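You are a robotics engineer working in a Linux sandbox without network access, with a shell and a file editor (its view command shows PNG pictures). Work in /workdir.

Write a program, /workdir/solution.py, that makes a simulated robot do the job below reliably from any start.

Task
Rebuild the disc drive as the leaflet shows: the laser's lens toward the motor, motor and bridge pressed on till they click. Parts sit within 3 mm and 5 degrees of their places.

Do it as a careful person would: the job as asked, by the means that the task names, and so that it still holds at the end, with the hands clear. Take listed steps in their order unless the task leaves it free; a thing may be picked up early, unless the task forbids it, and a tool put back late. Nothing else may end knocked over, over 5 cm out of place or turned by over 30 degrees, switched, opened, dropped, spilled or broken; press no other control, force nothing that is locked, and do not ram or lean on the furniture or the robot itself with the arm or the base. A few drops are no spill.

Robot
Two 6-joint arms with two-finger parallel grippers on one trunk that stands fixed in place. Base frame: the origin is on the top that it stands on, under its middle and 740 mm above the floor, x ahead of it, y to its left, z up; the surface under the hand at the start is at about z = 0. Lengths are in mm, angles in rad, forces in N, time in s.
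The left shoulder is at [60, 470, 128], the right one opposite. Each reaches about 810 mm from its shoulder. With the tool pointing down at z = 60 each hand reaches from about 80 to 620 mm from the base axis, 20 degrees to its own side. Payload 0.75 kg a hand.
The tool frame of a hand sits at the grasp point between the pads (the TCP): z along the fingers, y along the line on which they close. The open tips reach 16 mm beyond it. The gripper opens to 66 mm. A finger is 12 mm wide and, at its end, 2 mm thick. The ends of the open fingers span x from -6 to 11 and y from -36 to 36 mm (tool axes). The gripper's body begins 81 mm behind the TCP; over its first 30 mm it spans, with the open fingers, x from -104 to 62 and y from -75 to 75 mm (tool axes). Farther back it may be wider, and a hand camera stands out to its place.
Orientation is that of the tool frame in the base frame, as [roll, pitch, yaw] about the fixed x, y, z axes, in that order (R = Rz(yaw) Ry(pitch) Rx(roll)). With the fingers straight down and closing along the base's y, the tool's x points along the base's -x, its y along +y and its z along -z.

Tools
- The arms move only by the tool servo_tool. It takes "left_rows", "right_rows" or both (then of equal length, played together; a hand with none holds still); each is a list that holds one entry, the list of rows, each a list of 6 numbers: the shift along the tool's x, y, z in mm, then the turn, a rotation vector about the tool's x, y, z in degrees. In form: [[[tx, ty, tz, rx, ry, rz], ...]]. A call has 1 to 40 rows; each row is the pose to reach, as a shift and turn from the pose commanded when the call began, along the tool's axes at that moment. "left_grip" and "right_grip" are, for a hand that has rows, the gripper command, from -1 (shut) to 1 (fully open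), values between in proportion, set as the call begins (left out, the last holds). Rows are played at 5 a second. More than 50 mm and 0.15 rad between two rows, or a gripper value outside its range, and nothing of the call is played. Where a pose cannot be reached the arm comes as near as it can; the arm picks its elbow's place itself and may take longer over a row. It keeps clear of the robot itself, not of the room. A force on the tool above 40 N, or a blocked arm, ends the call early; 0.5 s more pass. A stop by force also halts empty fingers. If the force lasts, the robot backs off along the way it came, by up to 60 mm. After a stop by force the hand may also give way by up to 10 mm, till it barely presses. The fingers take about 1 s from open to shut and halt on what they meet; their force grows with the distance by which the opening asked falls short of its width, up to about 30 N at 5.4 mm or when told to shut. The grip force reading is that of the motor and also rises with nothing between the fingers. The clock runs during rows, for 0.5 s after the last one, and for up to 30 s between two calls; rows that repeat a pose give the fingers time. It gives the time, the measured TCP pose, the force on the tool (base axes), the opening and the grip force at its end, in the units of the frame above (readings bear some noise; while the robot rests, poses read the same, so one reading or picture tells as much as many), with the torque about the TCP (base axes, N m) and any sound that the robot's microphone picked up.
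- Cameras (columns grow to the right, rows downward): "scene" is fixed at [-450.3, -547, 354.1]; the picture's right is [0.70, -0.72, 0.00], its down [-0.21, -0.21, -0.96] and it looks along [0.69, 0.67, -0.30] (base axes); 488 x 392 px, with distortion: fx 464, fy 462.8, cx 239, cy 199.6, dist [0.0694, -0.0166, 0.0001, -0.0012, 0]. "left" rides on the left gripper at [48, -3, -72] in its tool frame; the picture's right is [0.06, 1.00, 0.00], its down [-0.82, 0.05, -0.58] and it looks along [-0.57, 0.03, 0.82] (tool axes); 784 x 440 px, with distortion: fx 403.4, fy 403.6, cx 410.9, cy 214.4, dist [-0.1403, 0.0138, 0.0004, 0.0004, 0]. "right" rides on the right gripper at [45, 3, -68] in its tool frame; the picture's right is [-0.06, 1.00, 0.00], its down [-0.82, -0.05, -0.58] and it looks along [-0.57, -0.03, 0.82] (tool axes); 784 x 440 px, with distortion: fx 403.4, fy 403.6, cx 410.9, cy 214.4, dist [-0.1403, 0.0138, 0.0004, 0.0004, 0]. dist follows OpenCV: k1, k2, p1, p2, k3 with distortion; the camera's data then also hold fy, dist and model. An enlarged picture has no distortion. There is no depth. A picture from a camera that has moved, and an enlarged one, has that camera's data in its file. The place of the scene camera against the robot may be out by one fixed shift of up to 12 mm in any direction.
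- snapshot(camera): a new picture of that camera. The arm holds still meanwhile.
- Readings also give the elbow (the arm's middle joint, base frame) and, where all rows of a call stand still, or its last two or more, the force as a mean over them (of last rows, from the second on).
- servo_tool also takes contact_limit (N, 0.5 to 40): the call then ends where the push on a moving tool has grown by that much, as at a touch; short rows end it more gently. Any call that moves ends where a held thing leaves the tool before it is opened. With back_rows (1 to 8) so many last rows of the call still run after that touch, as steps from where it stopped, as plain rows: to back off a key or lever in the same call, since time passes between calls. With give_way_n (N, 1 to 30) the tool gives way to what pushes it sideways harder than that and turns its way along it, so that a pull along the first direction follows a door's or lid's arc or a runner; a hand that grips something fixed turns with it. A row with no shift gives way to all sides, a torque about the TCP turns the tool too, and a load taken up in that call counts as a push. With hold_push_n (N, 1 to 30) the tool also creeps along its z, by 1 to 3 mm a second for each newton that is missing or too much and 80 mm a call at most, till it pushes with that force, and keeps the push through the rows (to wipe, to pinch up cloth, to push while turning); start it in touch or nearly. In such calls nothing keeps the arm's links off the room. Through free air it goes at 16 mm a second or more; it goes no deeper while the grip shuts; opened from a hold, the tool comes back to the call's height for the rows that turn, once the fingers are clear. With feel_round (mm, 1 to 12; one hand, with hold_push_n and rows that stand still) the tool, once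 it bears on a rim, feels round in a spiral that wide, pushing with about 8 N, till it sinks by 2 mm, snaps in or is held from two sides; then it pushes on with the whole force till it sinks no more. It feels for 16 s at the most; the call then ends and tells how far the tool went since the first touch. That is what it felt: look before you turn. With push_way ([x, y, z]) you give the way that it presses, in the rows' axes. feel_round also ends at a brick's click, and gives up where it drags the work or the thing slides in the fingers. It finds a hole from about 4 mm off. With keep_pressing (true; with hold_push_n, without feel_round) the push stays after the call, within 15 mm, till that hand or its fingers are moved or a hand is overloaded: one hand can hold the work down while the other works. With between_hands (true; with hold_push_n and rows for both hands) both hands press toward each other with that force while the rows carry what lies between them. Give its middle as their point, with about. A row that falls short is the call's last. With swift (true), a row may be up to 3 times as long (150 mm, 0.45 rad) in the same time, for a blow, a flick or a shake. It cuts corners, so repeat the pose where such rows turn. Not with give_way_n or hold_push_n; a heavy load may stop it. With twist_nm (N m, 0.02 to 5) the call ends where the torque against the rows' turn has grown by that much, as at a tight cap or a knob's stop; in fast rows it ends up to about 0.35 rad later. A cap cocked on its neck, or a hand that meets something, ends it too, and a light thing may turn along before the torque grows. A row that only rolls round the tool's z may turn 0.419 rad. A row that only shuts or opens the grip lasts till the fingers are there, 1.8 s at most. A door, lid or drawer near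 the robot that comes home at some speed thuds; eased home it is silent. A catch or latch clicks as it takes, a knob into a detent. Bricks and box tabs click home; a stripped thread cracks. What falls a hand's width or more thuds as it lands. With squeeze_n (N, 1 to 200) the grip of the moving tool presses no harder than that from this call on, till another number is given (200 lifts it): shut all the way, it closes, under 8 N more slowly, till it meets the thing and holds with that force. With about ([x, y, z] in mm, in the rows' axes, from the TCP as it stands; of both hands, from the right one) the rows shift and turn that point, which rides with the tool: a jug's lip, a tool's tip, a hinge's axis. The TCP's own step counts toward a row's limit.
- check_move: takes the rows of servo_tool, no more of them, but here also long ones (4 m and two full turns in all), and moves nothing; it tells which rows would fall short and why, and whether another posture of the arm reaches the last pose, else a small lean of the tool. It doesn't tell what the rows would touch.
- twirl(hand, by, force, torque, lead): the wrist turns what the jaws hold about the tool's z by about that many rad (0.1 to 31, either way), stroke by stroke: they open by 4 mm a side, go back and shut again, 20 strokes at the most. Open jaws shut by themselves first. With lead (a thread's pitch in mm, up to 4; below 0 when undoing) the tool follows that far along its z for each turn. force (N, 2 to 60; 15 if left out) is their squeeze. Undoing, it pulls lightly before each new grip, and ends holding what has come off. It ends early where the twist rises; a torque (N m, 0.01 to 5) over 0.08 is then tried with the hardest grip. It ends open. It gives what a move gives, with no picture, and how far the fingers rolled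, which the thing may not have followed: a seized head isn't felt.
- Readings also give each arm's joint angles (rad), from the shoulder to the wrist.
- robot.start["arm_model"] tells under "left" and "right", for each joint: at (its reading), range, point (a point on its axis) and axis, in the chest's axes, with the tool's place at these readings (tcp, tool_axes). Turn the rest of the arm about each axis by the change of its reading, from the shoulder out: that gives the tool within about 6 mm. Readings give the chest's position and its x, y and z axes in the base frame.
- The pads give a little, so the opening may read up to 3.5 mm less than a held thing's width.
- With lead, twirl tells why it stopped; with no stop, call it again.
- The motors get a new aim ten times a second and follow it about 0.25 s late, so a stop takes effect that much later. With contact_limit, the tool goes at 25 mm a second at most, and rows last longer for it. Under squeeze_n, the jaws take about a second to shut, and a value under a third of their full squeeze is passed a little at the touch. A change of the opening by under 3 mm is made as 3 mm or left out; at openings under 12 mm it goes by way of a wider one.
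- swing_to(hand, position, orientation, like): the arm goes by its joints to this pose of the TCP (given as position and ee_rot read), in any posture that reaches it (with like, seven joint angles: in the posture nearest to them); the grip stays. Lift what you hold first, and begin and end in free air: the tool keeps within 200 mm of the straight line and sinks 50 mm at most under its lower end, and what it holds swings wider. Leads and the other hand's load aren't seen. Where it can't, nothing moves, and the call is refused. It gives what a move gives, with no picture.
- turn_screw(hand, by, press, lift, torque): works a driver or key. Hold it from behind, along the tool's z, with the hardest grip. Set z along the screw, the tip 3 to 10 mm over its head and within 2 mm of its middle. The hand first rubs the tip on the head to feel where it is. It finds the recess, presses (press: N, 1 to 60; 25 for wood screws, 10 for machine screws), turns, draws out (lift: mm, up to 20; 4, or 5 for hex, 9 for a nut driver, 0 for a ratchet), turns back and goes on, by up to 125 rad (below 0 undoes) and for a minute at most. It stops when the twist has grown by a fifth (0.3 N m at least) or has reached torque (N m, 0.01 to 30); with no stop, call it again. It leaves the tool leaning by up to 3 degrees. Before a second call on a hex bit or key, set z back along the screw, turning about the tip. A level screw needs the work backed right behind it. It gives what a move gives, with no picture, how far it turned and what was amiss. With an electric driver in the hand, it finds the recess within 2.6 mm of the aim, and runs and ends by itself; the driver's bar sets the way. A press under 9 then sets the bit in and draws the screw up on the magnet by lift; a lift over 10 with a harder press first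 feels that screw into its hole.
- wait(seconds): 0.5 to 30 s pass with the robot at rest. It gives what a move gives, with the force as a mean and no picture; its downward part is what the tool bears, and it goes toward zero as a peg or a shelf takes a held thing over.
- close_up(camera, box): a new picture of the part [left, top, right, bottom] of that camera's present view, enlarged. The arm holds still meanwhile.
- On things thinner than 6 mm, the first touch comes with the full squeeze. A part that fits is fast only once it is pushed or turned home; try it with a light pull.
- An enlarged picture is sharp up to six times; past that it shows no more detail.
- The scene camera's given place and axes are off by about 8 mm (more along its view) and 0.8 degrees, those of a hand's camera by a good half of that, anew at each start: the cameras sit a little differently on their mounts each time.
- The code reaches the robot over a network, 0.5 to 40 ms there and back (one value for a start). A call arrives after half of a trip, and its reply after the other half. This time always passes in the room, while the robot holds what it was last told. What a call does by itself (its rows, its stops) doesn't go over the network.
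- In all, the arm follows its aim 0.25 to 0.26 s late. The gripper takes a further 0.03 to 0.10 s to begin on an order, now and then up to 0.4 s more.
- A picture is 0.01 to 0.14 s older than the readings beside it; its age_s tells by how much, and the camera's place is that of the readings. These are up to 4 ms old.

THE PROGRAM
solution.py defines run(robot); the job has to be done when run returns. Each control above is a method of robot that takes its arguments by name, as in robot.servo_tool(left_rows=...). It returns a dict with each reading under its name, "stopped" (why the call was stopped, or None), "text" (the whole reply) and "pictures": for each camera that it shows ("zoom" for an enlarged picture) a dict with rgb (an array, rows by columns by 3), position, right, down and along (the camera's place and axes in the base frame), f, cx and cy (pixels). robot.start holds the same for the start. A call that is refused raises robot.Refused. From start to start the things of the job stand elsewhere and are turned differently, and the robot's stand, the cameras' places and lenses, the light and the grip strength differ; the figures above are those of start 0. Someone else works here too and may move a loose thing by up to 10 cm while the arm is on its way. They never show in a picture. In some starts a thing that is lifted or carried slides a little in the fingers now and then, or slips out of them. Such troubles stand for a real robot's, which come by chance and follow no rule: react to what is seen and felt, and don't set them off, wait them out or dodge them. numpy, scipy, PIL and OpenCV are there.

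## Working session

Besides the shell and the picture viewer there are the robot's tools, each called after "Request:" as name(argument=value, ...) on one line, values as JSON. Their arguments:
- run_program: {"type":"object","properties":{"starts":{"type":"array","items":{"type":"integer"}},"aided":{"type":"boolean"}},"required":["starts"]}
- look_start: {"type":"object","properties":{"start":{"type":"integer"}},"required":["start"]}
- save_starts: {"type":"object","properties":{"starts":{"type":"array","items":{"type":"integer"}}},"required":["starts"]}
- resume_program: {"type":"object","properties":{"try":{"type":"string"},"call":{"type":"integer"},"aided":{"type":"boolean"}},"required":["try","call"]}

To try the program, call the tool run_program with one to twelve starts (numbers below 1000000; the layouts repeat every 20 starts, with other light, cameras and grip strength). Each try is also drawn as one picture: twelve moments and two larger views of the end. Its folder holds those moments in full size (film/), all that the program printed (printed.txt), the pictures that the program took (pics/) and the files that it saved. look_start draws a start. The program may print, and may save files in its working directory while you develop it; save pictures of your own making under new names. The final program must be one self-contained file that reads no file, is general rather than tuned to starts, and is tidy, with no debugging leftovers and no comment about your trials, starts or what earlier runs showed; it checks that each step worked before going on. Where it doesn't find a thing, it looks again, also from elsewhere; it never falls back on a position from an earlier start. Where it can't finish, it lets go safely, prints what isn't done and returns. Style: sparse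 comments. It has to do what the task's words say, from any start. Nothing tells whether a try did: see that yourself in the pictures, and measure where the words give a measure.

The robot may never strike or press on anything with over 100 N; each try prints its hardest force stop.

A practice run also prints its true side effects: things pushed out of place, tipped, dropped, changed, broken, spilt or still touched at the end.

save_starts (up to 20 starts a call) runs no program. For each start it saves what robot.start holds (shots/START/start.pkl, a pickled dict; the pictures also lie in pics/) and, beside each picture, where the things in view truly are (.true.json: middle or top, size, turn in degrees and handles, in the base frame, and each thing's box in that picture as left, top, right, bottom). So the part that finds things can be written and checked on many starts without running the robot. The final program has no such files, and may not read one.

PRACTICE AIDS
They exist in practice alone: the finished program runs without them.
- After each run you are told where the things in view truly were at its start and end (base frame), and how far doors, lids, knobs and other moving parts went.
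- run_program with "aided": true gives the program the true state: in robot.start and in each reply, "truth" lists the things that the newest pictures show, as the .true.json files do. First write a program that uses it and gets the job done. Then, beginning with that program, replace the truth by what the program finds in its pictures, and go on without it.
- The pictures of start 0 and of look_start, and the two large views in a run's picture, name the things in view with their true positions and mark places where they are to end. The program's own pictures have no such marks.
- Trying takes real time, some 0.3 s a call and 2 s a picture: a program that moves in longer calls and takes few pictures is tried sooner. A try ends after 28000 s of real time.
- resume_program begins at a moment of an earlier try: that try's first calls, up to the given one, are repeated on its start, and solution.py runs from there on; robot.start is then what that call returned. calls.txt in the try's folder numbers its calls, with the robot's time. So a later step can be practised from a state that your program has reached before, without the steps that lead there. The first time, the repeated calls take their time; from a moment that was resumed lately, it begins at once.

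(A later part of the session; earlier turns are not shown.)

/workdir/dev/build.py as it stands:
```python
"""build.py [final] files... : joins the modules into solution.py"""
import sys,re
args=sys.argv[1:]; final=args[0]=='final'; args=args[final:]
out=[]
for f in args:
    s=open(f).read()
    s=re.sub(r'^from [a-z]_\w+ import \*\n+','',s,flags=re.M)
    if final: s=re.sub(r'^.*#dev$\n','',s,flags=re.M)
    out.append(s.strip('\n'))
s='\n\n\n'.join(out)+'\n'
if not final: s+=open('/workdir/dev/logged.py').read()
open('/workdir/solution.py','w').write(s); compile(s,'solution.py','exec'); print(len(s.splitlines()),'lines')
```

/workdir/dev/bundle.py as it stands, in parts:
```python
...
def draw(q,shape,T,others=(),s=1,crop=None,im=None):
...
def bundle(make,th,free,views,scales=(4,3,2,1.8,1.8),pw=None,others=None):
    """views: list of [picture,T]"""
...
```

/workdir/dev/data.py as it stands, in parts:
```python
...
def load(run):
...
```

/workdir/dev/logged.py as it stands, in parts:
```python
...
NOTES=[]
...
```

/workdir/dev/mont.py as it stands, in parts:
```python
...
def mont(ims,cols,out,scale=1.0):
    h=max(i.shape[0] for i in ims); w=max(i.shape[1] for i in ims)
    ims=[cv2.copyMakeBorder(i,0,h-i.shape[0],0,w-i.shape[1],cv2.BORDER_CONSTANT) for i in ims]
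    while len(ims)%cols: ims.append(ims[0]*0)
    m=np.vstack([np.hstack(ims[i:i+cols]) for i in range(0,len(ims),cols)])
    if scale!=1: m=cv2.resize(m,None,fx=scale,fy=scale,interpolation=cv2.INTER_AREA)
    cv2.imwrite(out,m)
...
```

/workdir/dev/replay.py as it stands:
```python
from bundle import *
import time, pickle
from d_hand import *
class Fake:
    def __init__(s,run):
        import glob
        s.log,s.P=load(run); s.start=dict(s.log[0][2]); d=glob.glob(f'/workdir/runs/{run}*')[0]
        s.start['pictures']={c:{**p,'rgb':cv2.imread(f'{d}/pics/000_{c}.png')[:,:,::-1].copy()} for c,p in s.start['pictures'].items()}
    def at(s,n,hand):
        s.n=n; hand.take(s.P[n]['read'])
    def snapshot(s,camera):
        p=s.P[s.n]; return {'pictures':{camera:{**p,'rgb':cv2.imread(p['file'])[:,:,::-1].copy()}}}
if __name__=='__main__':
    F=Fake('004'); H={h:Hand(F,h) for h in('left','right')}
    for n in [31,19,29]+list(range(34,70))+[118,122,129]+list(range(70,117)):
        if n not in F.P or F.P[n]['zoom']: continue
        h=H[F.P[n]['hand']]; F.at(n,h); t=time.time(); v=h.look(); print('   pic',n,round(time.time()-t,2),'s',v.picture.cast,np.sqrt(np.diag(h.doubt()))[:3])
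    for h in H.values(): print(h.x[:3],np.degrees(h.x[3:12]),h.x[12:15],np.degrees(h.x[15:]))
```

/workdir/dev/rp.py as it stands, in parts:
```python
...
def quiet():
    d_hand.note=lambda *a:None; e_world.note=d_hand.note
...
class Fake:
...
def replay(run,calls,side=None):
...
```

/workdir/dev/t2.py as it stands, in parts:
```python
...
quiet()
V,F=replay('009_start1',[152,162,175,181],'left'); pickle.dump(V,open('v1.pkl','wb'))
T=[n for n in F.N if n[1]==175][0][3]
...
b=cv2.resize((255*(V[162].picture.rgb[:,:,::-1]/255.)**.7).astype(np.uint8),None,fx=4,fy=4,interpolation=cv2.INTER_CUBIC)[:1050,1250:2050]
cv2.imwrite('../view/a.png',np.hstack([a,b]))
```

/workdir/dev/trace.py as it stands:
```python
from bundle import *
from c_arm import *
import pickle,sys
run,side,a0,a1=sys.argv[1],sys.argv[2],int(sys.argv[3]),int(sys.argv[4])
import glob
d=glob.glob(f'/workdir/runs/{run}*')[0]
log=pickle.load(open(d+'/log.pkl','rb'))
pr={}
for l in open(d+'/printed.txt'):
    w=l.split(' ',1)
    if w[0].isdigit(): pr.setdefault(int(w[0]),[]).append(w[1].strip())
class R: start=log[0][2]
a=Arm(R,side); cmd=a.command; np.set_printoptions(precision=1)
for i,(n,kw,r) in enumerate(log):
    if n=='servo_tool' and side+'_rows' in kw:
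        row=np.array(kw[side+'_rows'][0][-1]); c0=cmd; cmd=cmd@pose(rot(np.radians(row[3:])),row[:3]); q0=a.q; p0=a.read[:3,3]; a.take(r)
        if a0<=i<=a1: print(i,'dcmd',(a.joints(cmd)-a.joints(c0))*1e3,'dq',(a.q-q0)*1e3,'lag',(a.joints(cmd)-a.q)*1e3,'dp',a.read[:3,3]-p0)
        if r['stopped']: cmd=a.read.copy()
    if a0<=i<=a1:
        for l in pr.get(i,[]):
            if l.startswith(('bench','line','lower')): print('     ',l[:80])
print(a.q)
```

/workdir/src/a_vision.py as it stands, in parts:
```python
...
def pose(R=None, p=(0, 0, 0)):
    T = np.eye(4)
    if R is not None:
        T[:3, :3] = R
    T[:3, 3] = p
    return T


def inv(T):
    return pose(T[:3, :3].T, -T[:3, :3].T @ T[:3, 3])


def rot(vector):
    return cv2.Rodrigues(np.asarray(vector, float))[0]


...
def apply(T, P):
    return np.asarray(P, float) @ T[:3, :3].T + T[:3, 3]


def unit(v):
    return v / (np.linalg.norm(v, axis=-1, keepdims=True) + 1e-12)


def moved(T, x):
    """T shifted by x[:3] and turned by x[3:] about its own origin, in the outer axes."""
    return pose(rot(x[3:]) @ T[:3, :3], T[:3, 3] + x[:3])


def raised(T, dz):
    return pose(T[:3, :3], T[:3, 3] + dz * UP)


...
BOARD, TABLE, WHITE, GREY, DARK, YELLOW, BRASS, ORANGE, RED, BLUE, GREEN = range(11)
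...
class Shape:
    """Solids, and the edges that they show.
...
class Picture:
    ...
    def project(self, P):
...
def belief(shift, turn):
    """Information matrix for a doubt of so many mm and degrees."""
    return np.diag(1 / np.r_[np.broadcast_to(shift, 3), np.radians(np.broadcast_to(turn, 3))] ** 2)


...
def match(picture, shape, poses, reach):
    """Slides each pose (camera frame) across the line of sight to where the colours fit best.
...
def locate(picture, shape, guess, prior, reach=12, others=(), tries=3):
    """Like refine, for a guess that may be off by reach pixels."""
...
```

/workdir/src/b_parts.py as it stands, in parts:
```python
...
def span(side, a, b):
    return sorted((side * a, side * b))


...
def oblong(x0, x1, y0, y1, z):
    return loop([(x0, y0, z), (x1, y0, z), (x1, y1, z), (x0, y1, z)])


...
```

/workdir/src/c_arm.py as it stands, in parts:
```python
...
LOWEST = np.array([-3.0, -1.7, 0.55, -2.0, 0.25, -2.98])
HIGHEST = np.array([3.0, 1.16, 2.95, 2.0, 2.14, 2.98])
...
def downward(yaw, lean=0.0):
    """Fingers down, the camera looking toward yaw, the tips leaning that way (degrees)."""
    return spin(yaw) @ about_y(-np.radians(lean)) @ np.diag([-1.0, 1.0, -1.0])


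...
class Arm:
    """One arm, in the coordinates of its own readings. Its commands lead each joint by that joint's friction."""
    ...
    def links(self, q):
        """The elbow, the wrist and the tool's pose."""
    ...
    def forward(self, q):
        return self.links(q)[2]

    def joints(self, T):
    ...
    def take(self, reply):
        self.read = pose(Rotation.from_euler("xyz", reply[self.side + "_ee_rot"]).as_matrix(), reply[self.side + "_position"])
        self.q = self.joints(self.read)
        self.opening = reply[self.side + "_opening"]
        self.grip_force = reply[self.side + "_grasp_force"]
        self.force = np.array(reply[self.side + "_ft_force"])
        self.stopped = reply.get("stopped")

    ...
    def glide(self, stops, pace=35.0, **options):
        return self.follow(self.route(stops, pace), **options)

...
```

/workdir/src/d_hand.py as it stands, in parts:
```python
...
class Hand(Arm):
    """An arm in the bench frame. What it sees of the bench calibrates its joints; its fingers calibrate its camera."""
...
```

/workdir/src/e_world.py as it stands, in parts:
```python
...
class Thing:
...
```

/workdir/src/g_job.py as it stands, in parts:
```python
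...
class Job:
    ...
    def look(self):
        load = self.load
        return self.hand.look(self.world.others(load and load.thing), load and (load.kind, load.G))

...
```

View /workdir/view/a.png

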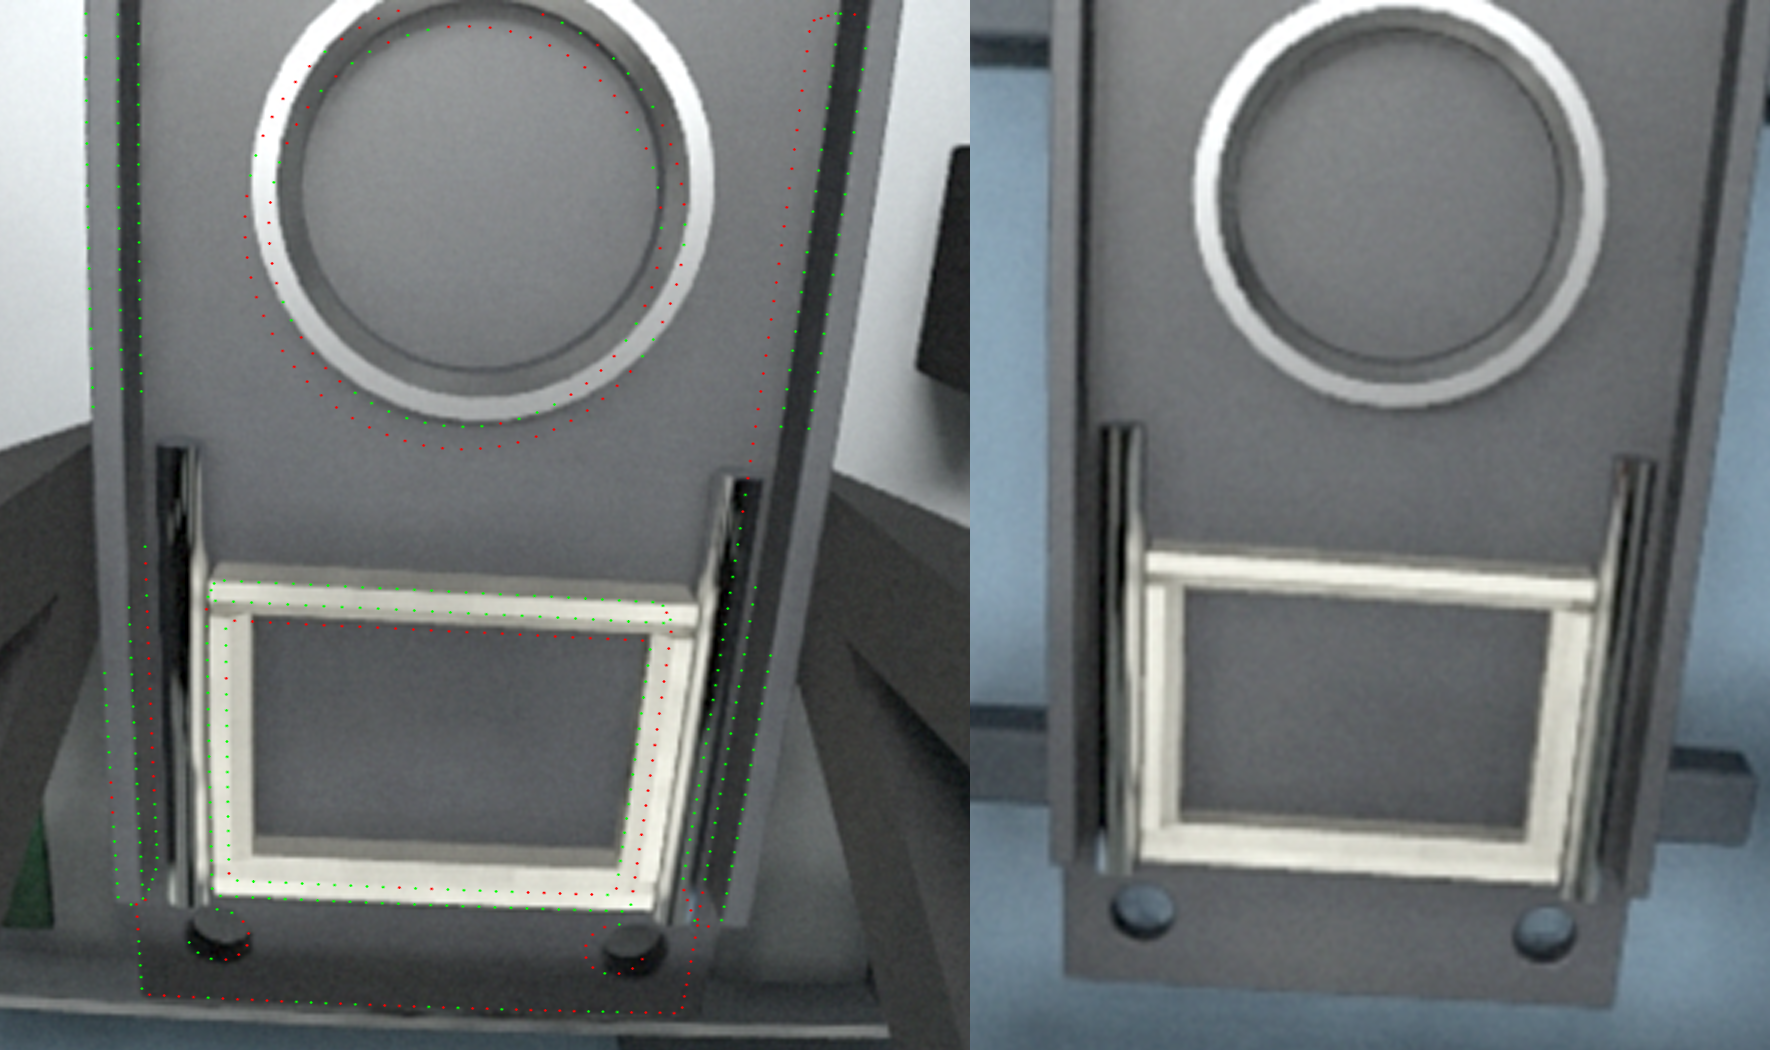

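```bash
cd /workdir/dev && cat > fit_deck.py <<'E'
from rp import *
import replay as old
quiet()
def make(t):
    globals().update(t)
    return Shape([(-L, L, -W, W, 0, h, DARK), (rx, 0, ro, h, rz, WHITE)] + [(ra, rb, *span(s, ri, W), h, rt, DARK) for s in SIDES],
      [(0, 44, *span(s, 20.3, 23.8), 5, 8, DARK) for s in SIDES]+[(rx,0,rin,h,rz+.01,DARK)]
      +[(f0,i0,-fy,fy,h,iz-.05,WHITE),(i1,f1,-fy,fy,h,iz-.05,WHITE)]+[(f0,f1,*span(s,iy,fy),h,iz-.05,WHITE) for s in SIDES],
      [(s * hx, u * hy, hr, h) for s in SIDES for u in SIDES] + [(rx, 0, rin, rz)],
      oblong(i0,i1,-iy,iy,iz)+[((x,-18,fz),(x,18,fz)) for x in (f0,f1)],1.5)
th=dict(L=56,W=28,h=3.9,rx=-20,ro=16.6,rin=14.8,rz=8.9,ra=-38,rb=40,ri=25.7,rt=10.7,hx=48,hy=20,hr=3.1,f0=10.5,f1=39.8,fy=19.6,fz=8.9,i0=13.5,i1=36.5,iy=16.5,iz=7.4)
if not os.path.exists('deckv.pkl'):
    out=[]
    F=old.Fake('004'); H=Hand(F,'left')
    for n in [19,3,13]+list(range(70,91)):
        if n not in F.P or F.P[n]['zoom'] or F.P[n]['hand']!='left': continue
        F.at(n,H); v=H.look([Thing(DECK,pose(p=(-50,230,16))),Thing(BRIDGE,pose(p=(85,220,16)))])
        if n>=70: out.append([v.picture,v.back@pose(p=(-50,230,16)),v.camera,n])
    V,_=replay('009_start1',[152,158,162,175,181],'left')
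    for n,v in V.items(): out.append([v.picture,v.back@pose(p={175:(-3.5,22,41.5),181:(-4,22,32.3)}.get(n,(-50,230,16))),v.camera,n])
    V,_=replay('009_start4',[356,366,394,408,414],'left')
    for n,v in V.items(): out.append([v.picture,v.back@pose(p={408:(-3,21.5,41.5),414:(-3,21.5,32.3)}.get(n,(-50,230,16))),v.camera,n])
    pickle.dump(out,open('deckv.pkl','wb'))
D=pickle.load(open('deckv.pkl','rb')); S=make(th); vs=[]
for q,T,C,n in D:
    u=unit(T[:3,3]); fits=[locate(q,S,moved(T,np.r_[u*d,0,0,0]),belief(6,3),12,tries=2) for d in(-4,-2,0,2,4)]
    f=max(fits,key=lambda f:f.score); print(n,[round(f.score,2) for f in fits],(C@f.T)[:3,3],f.count)
    if f.score>.5: vs.append([q,f.T,(),C,n])
th=bundle(make,th,[k for k in th if k not in('L','W','fy')],vs,scales=(2.5,1.8,1.8))
for v in vs: print(v[4],(v[3]@v[1])[:3,3],end='; ')
S=make(th); mont([draw(v[0],S,v[1],s=2,crop=8)[:700,:700] for v in vs[-7:-5]+vs[1:2]],3,'../view/a.png')
E
python3 fit_deck.py
```

```text
73 [0.08, 0.1, 0.09, 0.09, 0.1] [-55.95 232.82  12.18] 637
75 [0.16, 0.15, 0.15, 0.15, 0.15] [-56.02 222.88  13.82] 827
79 [0.77, 0.77, 0.77, 0.77, 0.77] [-50.05 230.66  17.42] 871
81 [0.73, 0.73, 0.74, 0.73, 0.73] [-50.17 230.65  16.75] 893
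84 [0.81, 0.81, 0.81, 0.81, 0.81] [-50.43 230.89  16.99] 828
87 [0.74, 0.74, 0.74, 0.74, 0.74] [-50.72 230.36  17.03] 885
89 [0.73, 0.73, 0.73, 0.73, 0.73] [-50.46 230.68  16.88] 864
152 [0.85, 0.85, 0.85, 0.85, 0.54] [-48.38 231.3   17.43] 636
158 [0.91, 0.91, 0.91, 0.91, 0.64] [-48.49 230.89  17.21] 606
162 [0.89, 0.89, 0.89, 0.89, 0.61] [-48.55 231.    16.98] 623
175 [0.58, 0.49, 0.84, 0.85, 0.56] [-3.78 22.68 39.96] 539
181 [0.62, 0.97, 0.97, 0.97, 0.97] [-3.79 22.54 31.97] 609
356 [0.83, 0.83, 0.83, 0.83, 0.54] [-49.65 230.85  16.95] 577
366 [0.86, 0.86, 0.86, 0.86, 0.58] [-50.53 230.82  16.9 ] 558
394 [0.88, 0.88, 0.88, 0.88, 0.63] [-50.13 230.8   16.98] 546
408 [0.58, 0.58, 0.83, 0.83, 0.46] [-3.22 20.74 39.86] 507
414 [0.57, 0.89, 0.89, 0.89, 0.89] [-3.38 21.21 31.7 ] 581
scores [0.77 0.75 0.81 0.75 0.74 0.87 0.93 0.91 0.85 0.98 0.85 0.89 0.91 0.85 0.91]
h=3.74(0.09), rx=-19.92(0.03), ro=16.58(0.01), rin=14.75(0.01), rz=8.76(0.10), ra=-37.75(0.08), rb=40.14(0.07), ri=25.63(0.01), rt=10.55(0.09), hx=48.03(0.03), hy=20.01(0.03), hr=3.10(0.02), f0=10.45(0.04), f1=39.88(0.05), fz=8.81(0.13), i0=13.71(0.04), i1=36.49(0.04), iy=16.35(0.02), iz=7.31(0.11)
79 [-50.12 230.68  17.62]; 81 [-50.24 230.69  16.94]; 84 [-50.38 230.9   17.38]; 87 [-50.78 230.35  17.2 ]; 89 [-50.51 230.69  17.02]; 152 [-48.52 231.31  17.83]; 158 [-48.62 230.89  17.61]; 162 [-48.68 231.    17.38]; 175 [-3.91 22.68 40.25]; 181 [-3.91 22.53 32.33]; 356 [-49.78 230.85  17.35]; 366 [-50.66 230.82  17.33]; 394 [-50.25 230.79  17.38]; 408 [-3.35 20.74 40.17]; 414 [-3.51 21.22 32.08]; 
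```

View /workdir/view/a.png

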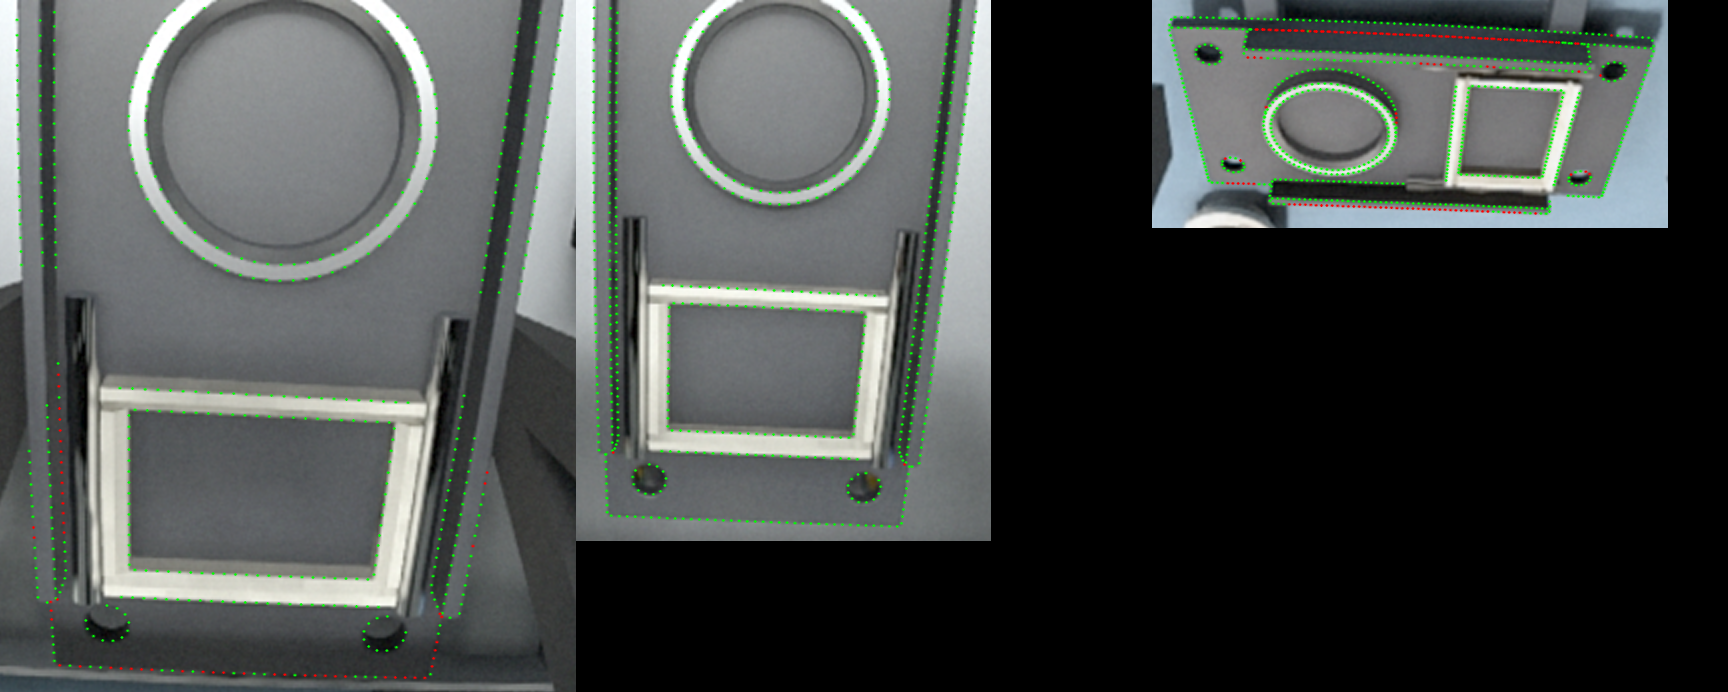

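```bash
cd /workdir/dev && cat > t3.py <<'E'
from rp import *
quiet()
ims=[]
for n in (0,7):
    st=pickle.load(open(f'/workdir/shots/{n}/start.pkl','rb')); q=Picture(st['pictures']['scene']); back=inv(q.given)
    s=4; im=cv2.resize((255*(q.rgb[:,:,::-1]/255.)**.45).astype(np.uint8),None,fx=s,fy=s,interpolation=cv2.INTER_CUBIC)
    for c in ((60,470),(0,0),(60,-470)):
      for r,z,col in ((100,0,(0,0,255)),(100,40,(0,255,255)),(62,40,(0,255,0)),(62,128,(0,255,0))):
        a=np.linspace(0,6.28,60); uv=q.project(apply(back,np.c_[c[0]+r*np.cos(a),c[1]+r*np.sin(a),z+0*a]))
        for u,v in uv: cv2.circle(im,(int(u*s),int(v*s)),1,col,-1)
    ims=[im[300:1150,:1000],im[600:1450,1300:]]; break
cv2.imwrite('../view/a.png',np.hstack(ims))
E
python3 t3.py; python3 - <<'E'
import cv2,numpy as np,glob
f=sorted(glob.glob('/workdir/runs/009_start1/film/*'));print(f)
im=cv2.imread(f[4]);print(im.shape)
h,w=im.shape[:2]
cv2.imwrite('/workdir/view/b.png',cv2.resize((255*(im[:h*2//3,w//2:]/255.)**.5).astype(np.uint8),None,fx=2.5,fy=2.5,interpolation=cv2.INTER_CUBIC))
E
```

```text
['/workdir/runs/009_start1/film/00_0s.png', '/workdir/runs/009_start1/film/01_36s.png', '/workdir/runs/009_start1/film/02_60s.png', '/workdir/runs/009_start1/film/03_90s.png', '/workdir/runs/009_start1/film/04_107s.png', '/workdir/runs/009_start1/film/05_138s.png', '/workdir/runs/009_start1/film/06_162s.png', '/workdir/runs/009_start1/film/07_207s.png', '/workdir/runs/009_start1/film/08_246s.png', '/workdir/runs/009_start1/film/09_311s.png', '/workdir/runs/009_start1/film/10_372s.png', '/workdir/runs/009_start1/film/11_456s.png']
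(400, 640, 3)
```

View /workdir/view/a.png

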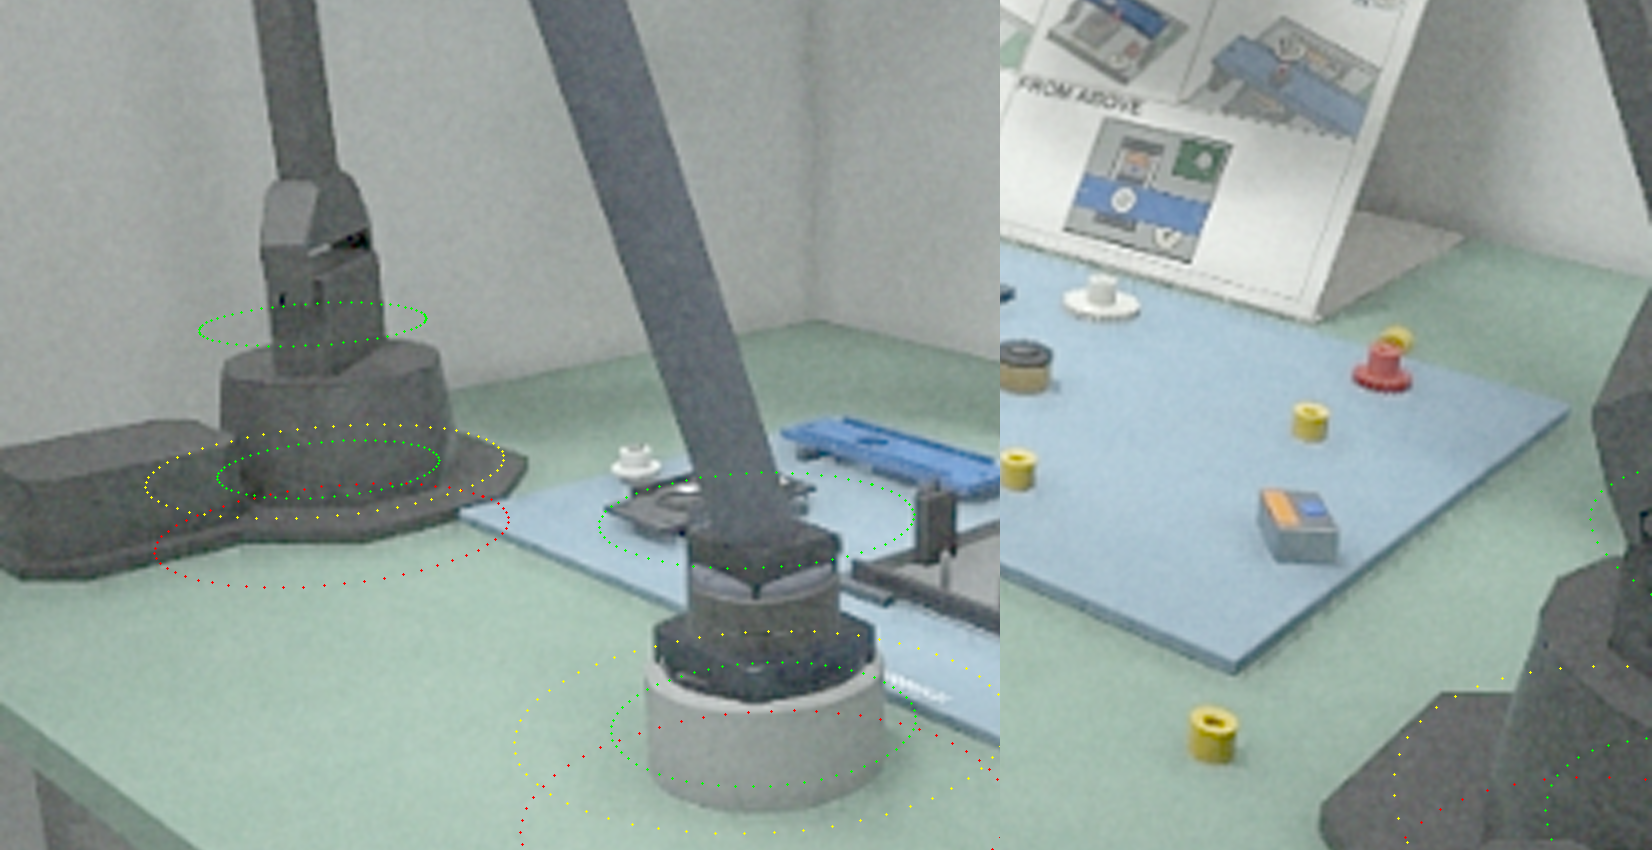

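```bash
cd /workdir/dev && python3 trace.py 009_start4 right 186 198 | cut -c1-190; python3 trace.py 009_start4 right 236 246 | cut -c1-190;  python3 trace.py 009_start4 right 336 346 | cut -c1-190; grep "take miss" ../runs/009_start4/printed.txt
```

```text
186 dcmd [ -9.   12.5   7.6  12.5 -11.7   7.6] dq [-21.5  18.5   5.9  16.7 -15.   -3.7] lag [-40.1  80.6  33.5  24.7 -96.3  41.3] dp [ 0.1 -1.1 -4.8]
187 dcmd [-7.5  7.4  5.5  4.8 -7.   5.5] dq [ 0.5  5.8  5.2 -0.3 -4.7 13.4] lag [-48.1  82.2  33.8  29.7 -98.6  33.4] dp [-0.9 -1.  -2.3]
188 dcmd [ -9.   60.3  35.2   2.1 -90.6   5.1] dq [-13.1  54.2  37.1   1.2 -84.9  12.4] lag [ -44.    88.4   31.9   30.7 -104.2   26. ] dp [  0.   -1.8 -17.9]
189 dcmd [-8.6  6.2  3.8  2.9 -5.4  4.5] dq [-10.6   9.2   3.7   2.6 -10.8  -9.3] lag [-42.   85.4  31.9  31.  -98.8  39.8] dp [ 0.8 -1.  -2.4]
190 dcmd [-2.5  5.3  2.3  1.6 -4.6  4. ] dq [-5.7  1.8  5.1  1.5 -4.8  9.8] lag [-38.9  88.9  29.2  31.1 -98.7  34.1] dp [-0.3 -1.4 -1.5]
191 dcmd [0. 0. 0. 0. 0. 0.] dq [-6.9  3.   1.   6.3  1.  -7.8] lag [-31.9  85.9  28.1  24.8 -99.7  41.8] dp [-0.5 -0.9 -0.8]
192 dcmd [  -7.2 -114.5  -42.4    8.4  157.8  -29.2] dq [ -2.3 -86.3 -40.1   5.9 145.  -22.1] lag [-36.8  57.7  25.9  27.3 -86.8  34.8] dp [-4.  -5.7 23.5]
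193 dcmd [  418.   1155.9 -1520.4     7.6   364.7  -901.6] dq [  454.9  1174.6 -1478.4     3.5   306.5  -868.3] lag [-73.8  39.  -16.1  31.4 -28.6   1.5] dp [ 31.5 388.2  -7. ]
      bench right 3.4 0.6 681 [ 0.7 -0.4 -0.2]
      line up [-21.2  -1.7  14.7] turn 2.2
195 dcmd [-11.1 -59.1   6.5 -34.8 -16.1 -16.8] dq [ -7.6 -22.1  -1.  -31.8  -6.2 -17.6] lag [-77.3   1.9  -8.7  28.5 -38.5   2.3] dp [10.5  0.4 12.3]
196 dcmd [-14.4  49.3 -11.5  21.9  -2.   -6.4] dq [-10.5  15.3  -3.5  19.9  -5.6  -8.7] lag [-81.2  35.9 -16.7  30.4 -35.    4.6] dp [ 1.8  0.3 -7.3]
197 dcmd [ -8.  -40.8  -5.1  -9.2  25.3  -1.2] dq [-10.8  -4.  -17.4  -8.7  30.8  -0.6] lag [-78.5  -0.9  -4.3  30.  -40.4   4. ] dp [ 6.8 -3.3  7.3]
      bench right 3.3 0.67 913 [-0.  -0.3  0. ]
      line up [-1.1 -4.3 25.5] turn 0.9
[ 0.4 -0.6  2.   0.   1.7  0. ]
236 dcmd [ 2.   4.8  1.8  4.8 -4.3  5.8] dq [-0.7  2.3  0.7  1.9 -2.7  5.2] lag [-59.9  54.9  17.6  31.3 -60.   12.2] dp [ 0.   0.1 -1. ]
237 dcmd [ 1.6  2.4  1.  -3.6 -1.9  1.4] dq [ 3.2  6.9  0.3 -1.5 -2.2  2.2] lag [-61.5  50.4  18.3  29.2 -59.8  11.5] dp [-0.9  0.4 -2.6]
238 dcmd [  0.1  32.5  18.7  -0.6 -52.    1.7] dq [ -0.4  27.6  20.9   0.1 -48.3   3.8] lag [-61.   55.3  16.1  28.4 -63.5   9.3] dp [ -0.6  -0.4 -14.9]
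239 dcmd [-0.4  1.   0.5  3.5 -2.9 -6.7] dq [-0.2  0.2  0.6 -0.  -0.7 -0.1] lag [-61.2  56.1  16.   32.  -65.6   2.8] dp [ 0.  -0.1 -0.2]
240 dcmd [ 0.1  0.8  0.6  0.1 -2.5 -0.7] dq [ 1.2  4.3  0.6 -0.2 -2.9  1.5] lag [-62.3  52.6  16.   32.3 -65.3   0.6] dp [-0.4  0.2 -1.7]
241 dcmd [0. 0. 0. 0. 0. 0.] dq [ 2.   1.6  4.5 -3.1 -8.   2.3] lag [-64.3  50.9  11.5  35.4 -57.3  -1.8] dp [-0.4  0.  -1.6]
242 dcmd [  2.3 -52.5 -25.7  -1.2  49.3   1. ] dq [ -1.  -30.4 -15.8   4.9  43.   -6.1] lag [-60.9  28.8   1.6  29.4 -50.9   5.4] dp [ 0.1  0.2 14.6]
243 dcmd [ 138.8  518.8 -876.9    6.1  414.2  -61.5] dq [ 149.8  501.4 -858.8    4.3  395.   -57.8] lag [-71.9  46.2 -16.5  31.2 -31.8   1.7] dp [ 30.7 172.3   8.7]
      bench right 3.1 0.82 460 [-0.9  1.1  0.6]
      line up [-5.9  0.5 19.5] turn 2.1
245 dcmd [-16.8 -59.9  47.5  -7.8 -54.9  -7.4] dq [-11.5 -14.3  15.8  -3.8 -37.2  -8.4] lag [-77.1   0.6  15.2  27.2 -49.5   2.7] dp [7.8 0.4 3.2]
246 dcmd [ 9.3 -8.9  6.2 -0.7 -0.7  6.9] dq [  5.  -13.9  13.3  -3.1 -10.2   6.6] lag [-72.8   5.6   8.1  29.6 -40.    3.1] dp [-2.1  0.5  3.5]
[ 0.4 -0.6  2.   0.   1.7  0. ]
336 dcmd [ 2.2  2.6  1.7 -0.1 -6.8 -6.3] dq [ 5.2  7.5 -1.1 -3.6 -6.7 -3.5] lag [-65.   47.3  21.7  26.4 -54.    6. ] dp [-0.1  1.9 -2.6]
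337 dcmd [ -6.1  30.2  16.3   4.3 -44.2   5.8] dq [ -4.6  26.6  15.    3.4 -39.7  -2.6] lag [-66.6  50.9  23.1  27.4 -58.5  14.3] dp [  0.8  -0.6 -14.1]
338 dcmd [ 5.5  1.1  0.9  0.2 -1.9  1.3] dq [ 0.3  4.4  0.4 -0.4 -4.5  5.8] lag [-61.5  47.6  23.6  28.  -55.8   9.8] dp [ 0.2  0.3 -1.8]
339 dcmd [ 1.1  1.  -1.3  0.2 12.7 -5.9] dq [ 2.7  1.8  0.8  4.1  9.1 -7.2] lag [-63.1  46.8  21.4  24.1 -52.3  11.1] dp [-2.8 -0.3 -1. ]
340 dcmd [0. 0. 0. 0. 0. 0.] dq [ 0.8 -0.   0.2 -5.   0.1  5.7] lag [-63.9  46.8  21.2  29.2 -52.3   5.3] dp [ 0.3 -0.4  0. ]
341 dcmd [  1.2 -52.6 -33.4  -1.2  46.   -0.6] dq [  1.1 -27.1 -26.1  -1.7  44.2  -2.1] lag [-63.8  21.3  13.9  29.7 -50.5   6.8] dp [ 2.3  1.9 17.2]
342 dcmd [ 466.5  163.6 -243.    13.8  121.8  590.8] dq [ 473.   142.7 -230.7   10.7  114.4  595.6] lag [-70.3  42.3   1.7  32.8 -43.1   2. ] dp [-135.5  150.7    1.6]
      bench right 3.1 0.67 751 [-0.1  0.6 -0.2]
      line up [-4.1 -4.  14.3] turn 1.1
344 dcmd [-14.2   0.  -18.4   9.3  -4.  -14.2] dq [-11.7   4.6  -9.4   6.5  -3.   -7.7] lag [-72.8  37.7  -7.3  35.6 -44.1  -4.5] dp [4.9 1.6 0.5]
345 dcmd [ -0.3 -32.1  -1.    5.2  -1.7  -6.4] dq [ -0.   -6.1  -4.4   6.5   0.3 -14.2] lag [-73.1  11.8  -3.9  34.3 -46.2   3.4] dp [-0.4  2.1  3.9]
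      bench right 3.0 0.72 782 [-0.2  0.5 -0.3]
      line up [ 0.1  0.4 18.4] turn 0.2
[ 0.4 -0.6  2.   0.   1.7  0. ]
28 take miss [-0.6 -0.3 -1.1] None
80 take miss [ 0.3 -0.7 -3.1] None
110 take miss [-0.4  0.1 -0.3] None
190 take miss [-3.3 -4.9  7.7] None
240 take miss [-0.9 -0.8 -0.6] None
271 take miss [-0.5 -1.1  0. ] None
313 take miss [-0.3 -0.7 -0. ] None
339 take miss [-2.  -0.7 -1. ] None
396 take miss [0.3 0.1 0.1] None
```

```bash
cd /workdir/dev && python3 trace.py 009_start4 right 54 186 | grep dcmd | sed 's/dcmd.*lag/lag/; s/dp.*//' | awk 'NR%4==1' | paste - - ; python3 - <<'E'
import pickle,re,collections
for run in ('009_start4','009_start1'):
    log=pickle.load(open(f'/workdir/runs/{run}/log.pkl','rb'))
    for i,(n,kw,r) in enumerate(log):
        if n!='servo_tool': continue
        ls=[l for l in r['text'].splitlines() if not re.match(r'(time_s|left_|right_|chest|(left|right) joints allow)',l)]
        if ls: print(run,i,r['stopped'] and 'STOP',' | '.join(ls)[:330])
print(log[30][2].keys())
E
```

```text
54 lag [-2.3 13.6 11.3  1.4 -4.2 -4.9] 	60 lag [  3.3 -29.    2.1   3.8  -6.5  -1.2] 
66 lag [ -2.6  -4.   -9.4  13.4  -2.1 -12.1] 	72 lag [  0.  -17.9  -9.8   0.7  -2.2  -5. ] 
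78 lag [  0.7  -0.3   6.6  -3.2 -10.5   6.3] 	82 lag [  0.4 -22.  -10.    7.5   0.1  -4.7] 
87 lag [  0.   -5.1 -10.8   0.3  -5.4   0.7] 	93 lag [ -1.3 -44.3  12.7   5.   -7.2  -3.8] 
98 lag [ 3.3 -9.4 13.1 -0.3 -9.8 -2.1] 	104 lag [ 6.4 -4.   4.3  1.2 -1.7  3.9] 
109 lag [-2.5 -5.6  8.1  8.5 -2.3 -7.2] 	113 lag [  3.8  -5.9 -11.3   1.8   1.   -2.6] 
119 lag [  3.8 -37.2  13.4  -2.  -13.4   3.5] 	124 lag [  2.1 -35.9   6.4   4.7  -4.4  -5.6] 
129 lag [-1.7 -6.8 -5.5  5.9 -5.7 -5.2] 	136 lag [  6.8  -8.  -13.2  -2.  -11.7  -6.9] 
141 lag [  5.6 -56.3   2.4   4.9 -16.9  -2.2] 	146 lag [-2.6 -8.  -7.6  0.1  5.  -5. ] 
152 lag [  0.2   0.4  14.4   1.4 -20.5  -3.4] 	157 lag [ -1.2 -31.3   2.8   3.5  -5.4   0.7] 
163 lag [  1.1   1.9  15.5   5.2 -20.   -4.7] 	168 lag [ -1.9 -36.6   9.1   4.2  -8.   -8. ] 
174 lag [  5.1   5.6  10.4   0.5 -20.6   1.2] 	179 lag [ 0.2 -4.3  3.9  1.6 -1.5 -2.7] 
185 lag [-52.7  86.6  31.8  28.9 -99.6  30. ] 	
009_start4 185 None right hand out of reach, approached as far as the arm can: row 2 (row 2: the arm would meet the robot's body; short by 3.0 mm and 0.017 rad)
009_start4 436 None the left upper arm leant on something, up to 12 N
009_start4 438 STOP the left upper arm leant on something, up to 35 N | hardest press of base, trunk or arm so far: 34 N | stops so far: 1 | stopped in row 6 (left hand): the arm was blocked (upper arm on something outside); the commanded pose is now the measured one
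009_start4 439 None the left upper arm leant on something, up to 26 N | hardest press of base, trunk or arm so far: 34 N | stops so far: 1
009_start4 440 STOP the left upper arm leant on something, up to 43 N | hardest press of base, trunk or arm so far: 41 N | stops so far: 2 | stopped in row 4 (left hand): the arm was blocked (upper arm on something outside); the commanded pose is now the measured one
009_start1 82 STOP stops so far: 1, the hardest at 41 N | stopped in row 5 (right hand): the force on the tool passed its limit at 41 N (the readings are from after the stop); the commanded pose is now the measured one
009_start1 83 STOP stops so far: 2, the hardest at 42 N | stopped in row 3 (right hand): the force on the tool passed its limit at 42 N (the readings are from after the stop); the commanded pose is now the measured one
009_start1 84 None stops so far: 2, the hardest at 42 N
009_start1 85 None stops so far: 2, the hardest at 42 N
009_start1 86 None stops so far: 2, the hardest at 42 N
009_start1 88 None stops so far: 2, the hardest at 42 N
009_start1 89 None stops so far: 2, the hardest at 42 N
009_start1 90 None stops so far: 2, the hardest at 42 N
009_start1 92 None stops so far: 2, the hardest at 42 N
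009_start1 93 None stops so far: 2, the hardest at 42 N
009_start1 95 None stops so far: 2, the hardest at 42 N
009_start1 96 None stops so far: 2, the hardest at 42 N
009_start1 98 None stops so far: 2, the hardest at 42 N
009_start1 99 None stops so far: 2, the hardest at 42 N
009_start1 100 None stops so far: 2, the hardest at 42 N
009_start1 102 None stops so far: 2, the hardest at 42 N
009_start1 104 None stops so far: 2, the hardest at 42 N
009_start1 105 None stops so far: 2, the hardest at 42 N
009_start1 106 None stops so far: 2, the hardest at 42 N
009_start1 107 None stops so far: 2, the hardest at 42 N
009_start1 108 None stops so far: 2, the hardest at 42 N
009_start1 109 None stops so far: 2, the hardest at 42 N
009_start1 110 None stops so far: 2, the hardest at 42 N
009_start1 111 None stops so far: 2, the hardest at 42 N
009_start1 113 None stops so far: 2, the hardest at 42 N
009_start1 115 None stops so far: 2, the hardest at 42 N
009_start1 116 None stops so far: 2, the hardest at 42 N
009_start1 118 None stops so far: 2, the hardest at 42 N
009_start1 119 None stops so far: 2, the hardest at 42 N
009_start1 120 None stops so far: 2, the hardest at 42 N
009_start1 122 None stops so far: 2, the hardest at 42 N
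009_start1 124 None stops so far: 2, the hardest at 42 N
009_start1 126 None stops so far: 2, the hardest at 42 N
009_start1 128 None stops so far: 2, the hardest at 42 N
009_start1 129 None stops so far: 2, the hardest at 42 N
009_start1 130 None stops so far: 2, the hardest at 42 N
009_start1 131 None stops so far: 2, the hardest at 42 N
009_start1 132 None stops so far: 2, the hardest at 42 N
009_start1 133 None stops so far: 2, the hardest at 42 N
009_start1 135 None stops so far: 2, the hardest at 42 N
009_start1 136 None stops so far: 2, the hardest at 42 N
009_start1 137 None stops so far: 2, the hardest at 42 N
009_start1 139 None stops so far: 2, the hardest at 42 N
009_start1 140 None stops so far: 2, the hardest at 42 N
009_start1 141 None stops so far: 2, the hardest at 42 N
009_start1 143 None stops so far: 2, the hardest at 42 N
009_start1 144 None stops so far: 2, the hardest at 42 N
009_start1 146 None stops so far: 2, the hardest at 42 N
009_start1 147 None stops so far: 2, the hardest at 42 N
009_start1 148 None stops so far: 2, the hardest at 42 N
009_start1 150 None stops so far: 2, the hardest at 42 N
009_start1 151 None stops so far: 2, the hardest at 42 N
009_start1 153 None stops so far: 2, the hardest at 42 N
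009_start1 155 None stops so far: 2, the hardest at 42 N
009_start1 157 None stops so far: 2, the hardest at 42 N
009_start1 159 None stops so far: 2, the hardest at 42 N
009_start1 161 None stops so far: 2, the hardest at 42 N
009_start1 163 None stops so far: 2, the hardest at 42 N
009_start1 164 None stops so far: 2, the hardest at 42 N
009_start1 165 None stops so far: 2, the hardest at 42 N
009_start1 166 None stops so far: 2, the hardest at 42 N
009_start1 167 None stops so far: 2, the hardest at 42 N
009_start1 169 None stops so far: 2, the hardest at 42 N
009_start1 170 None stops so far: 2, the hardest at 42 N
009_start1 172 None stops so far: 2, the hardest at 42 N
009_start1 173 None stops so far: 2, the hardest at 42 N
009_start1 174 None stops so far: 2, the hardest at 42 N
009_start1 176 None stops so far: 2, the hardest at 42 N
009_start1 178 None stops so far: 2, the hardest at 42 N
009_start1 179 None stops so far: 2, the hardest at 42 N
009_start1 180 None stops so far: 2, the hardest at 42 N
009_start1 183 None stops so far: 2, the hardest at 42 N
009_start1 185 None stops so far: 2, the hardest at 42 N
009_start1 187 None stops so far: 2, the hardest at 42 N
009_start1 189 None stops so far: 2, the hardest at 42 N
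009_start1 191 None stops so far: 2, the hardest at 42 N
009_start1 193 None stops so far: 2, the hardest at 42 N
009_start1 195 None stops so far: 2, the hardest at 42 N
009_start1 196 None stops so far: 2, the hardest at 42 N
009_start1 198 None stops so far: 2, the hardest at 42 N
009_start1 200 None stops so far: 2, the hardest at 42 N
009_start1 202 None stops so far: 2, the hardest at 42 N
009_start1 203 None stops so far: 2, the hardest at 42 N
009_start1 205 None stops so far: 2, the hardest at 42 N
009_start1 207 None stops so far: 2, the hardest at 42 N
009_start1 209 STOP the left upper arm leant on something, up to 40 N | hardest press of base, trunk or arm so far: 39 N | stops so far: 3, the hardest at 42 N | stopped in row 10 (left hand): the arm was blocked (upper arm on something outside); the commanded pose is now the measured one
dict_keys(['stopped', 'text', 'taken', 'pictures'])
```

```bash
cd /workdir/dev && cat > t4.py <<'E'
from rp import *
for run,calls,side in (('009_start4',[183,185,186],'right'),('009_start4',[434,436,438,439,440],'left'),('009_start1',[207,209],'left')):
    log=pickle.load(open(f'/workdir/runs/{run}/log.pkl','rb'))
    class R: start=log[0][2]
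    a=Arm(R,side)
    for i in calls:
        n,kw,r=log[i]; a.take(r); rows=np.array(kw[side+'_rows'][0])
        print(run,i,'pos',a.read[:3,3],'x',a.read[:3,0],'z',a.read[:3,2],'q',a.q,'elbow',r[side+'_elbow'],len(rows),r['time_s'])
        if i==185: print(rows)
        if i==436:
            b=Arm(R,side); b.take(log[434][2]); print('  elbows',np.array([b.links(b.joints(b.read@pose(rot(np.radians(w[3:])),w[:3])))[0] for w in rows]).round()[::2].tolist())
E
python3 t4.py
cat > t_chk.py <<'E'
from c_arm import *
def run(robot):
    a=Arm(robot,'right'); a.glide([pose(downward(40),(260,-330,150))])
    rng=np.random.default_rng(0); out=[]
    for k in range(420):
        if k%3<2: r,t=rng.uniform(110,230),rng.uniform(0.2,2.2); p=(60+r*np.cos(t),-470+r*np.sin(t),rng.choice([20,30,60]))
        else: r,t=rng.uniform(90,200),rng.uniform(-2.2,0.3); p=(r*np.cos(t),r*np.sin(t),rng.choice([20,30,60]))
        T=pose(downward(rng.uniform(0,360),rng.choice([0,0,12,-12,24,-24])),p); q=a.joints(T)
        if (q<LOWEST).any() or (q>HIGHEST).any(): continue
        way=[a.forward(a.q+(a.joints(raised(T,130))-a.q)*f) for f in (.25,.5,.75,1)]+[raised(T,60),T]
        back=inv(a.command); rows=[np.r_[(back@S)[:3,3],np.degrees(Rotation.from_matrix((back@S)[:3,:3]).as_rotvec())].round(3).tolist() for S in way]
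        try: txt=robot.check_move(right_rows=[rows])['text']
        except robot.Refused as e: txt='REFUSED '+str(e)
        NOTES.append((T,txt))
    print(len(NOTES)); print(*[t[:260] for _,t in NOTES[:4]],sep='\n')
E
cd .. && python3 dev/build.py src/a_vision.py src/c_arm.py dev/t_chk.py
```

```text
009_start4 183 pos [ 175.9 -345.1   73.8] x [-0.95  0.31 -0.11] z [ 0.11 -0.01 -0.99] q [ 0.93 -0.55  2.62 -0.11  1.02  1.3 ] elbow [-3.0, -555.0, 414.9] 16 286.2
009_start4 185 pos [ 176.4 -345.    64.9] x [-0.94  0.34 -0.1 ] z [ 0.1  -0.01 -1.  ] q [ 0.92 -0.52  2.63 -0.1   0.98  1.32] elbow [1.0, -548.1, 417.9] 6 288.7
[[ 0.45  1.33  6.4   0.21  0.49  1.1 ]
 [ 0.38  1.01 14.8   0.49  1.16  3.11]
 [ 0.29  0.62 25.07  0.83  1.95  5.63]
 [ 0.25  0.43 30.21  1.    2.34  6.91]
 [ 0.24  0.37 31.74  1.05  2.45  7.3 ]
 [ 0.24  0.37 31.74  1.05  2.45  7.3 ]]
009_start4 186 pos [ 176.5 -346.1   60.1] x [-0.93  0.36 -0.08] z [ 0.08 -0.01 -1.  ] q [ 0.9  -0.5   2.64 -0.09  0.97  1.32] elbow [3.1, -542.0, 420.0] 7 290.6
009_start4 434 pos [324.3 341.  193.5] x [-0.22  0.95  0.23] z [-0.03  0.23 -0.97] q [-0.57 -0.12  1.84  0.18  1.57  0.76] elbow [80.0, 457.0, 432.8] 14 771.5
009_start4 436 pos [-29.4 178.5 194.5] x [-0.97  0.12  0.22] z [-0.22 -0.   -0.97] q [-1.72 -0.2   1.92 -0.23  1.39 -1.56] elbow [59.9, 472.1, 434.0] 23 780.2
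  elbows [[72.0, 462.0, 434.0], [54.0, 475.0, 434.0], [39.0, 491.0, 432.0], [31.0, 507.0, 430.0], [31.0, 520.0, 428.0], [36.0, 527.0, 427.0], [45.0, 524.0, 429.0], [54.0, 518.0, 430.0], [59.0, 505.0, 432.0], [61.0, 486.0, 433.0], [60.0, 472.0, 434.0], [60.0, 471.0, 434.0]]
009_start4 438 pos [ 37.3 224.  191.3] x [-0.96 -0.19  0.22] z [-0.22 -0.05 -0.98] q [-1.48 -0.39  2.1  -0.22  1.4  -1.65] elbow [54.9, 529.9, 428.0] 16 786.4
009_start4 439 pos [ 37.4 220.  217.4] x [-0.95 -0.2   0.23] z [-0.22 -0.06 -0.97] q [-1.48 -0.39  2.02 -0.22  1.48 -1.68] elbow [54.9, 529.9, 428.0] 4 787.7
009_start4 440 pos [ 39.5 225.2 214.5] x [-0.97 -0.13  0.22] z [-0.21 -0.03 -0.98] q [-1.48 -0.39  2.03 -0.22  1.5  -1.6 ] elbow [53.9, 530.1, 428.1] 18 788.9
009_start1 207 pos [-128.7  298.5  178.9] x [-0.9  -0.41 -0.14] z [ 0.14  0.03 -0.99] q [-2.46 -0.24  2.    0.07  1.51 -2.89] elbow [71.1, 479.1, 434.0] 21 448.2
009_start1 209 pos [  8.  313.6 194.3] x [-0.99 -0.12 -0.08] z [ 0.07  0.08 -0.99] q [-1.93 -0.58  2.21  0.03  1.61 -2.06] elbow [101.1, 578.1, 411.2] 28 456.2
623 lines
```

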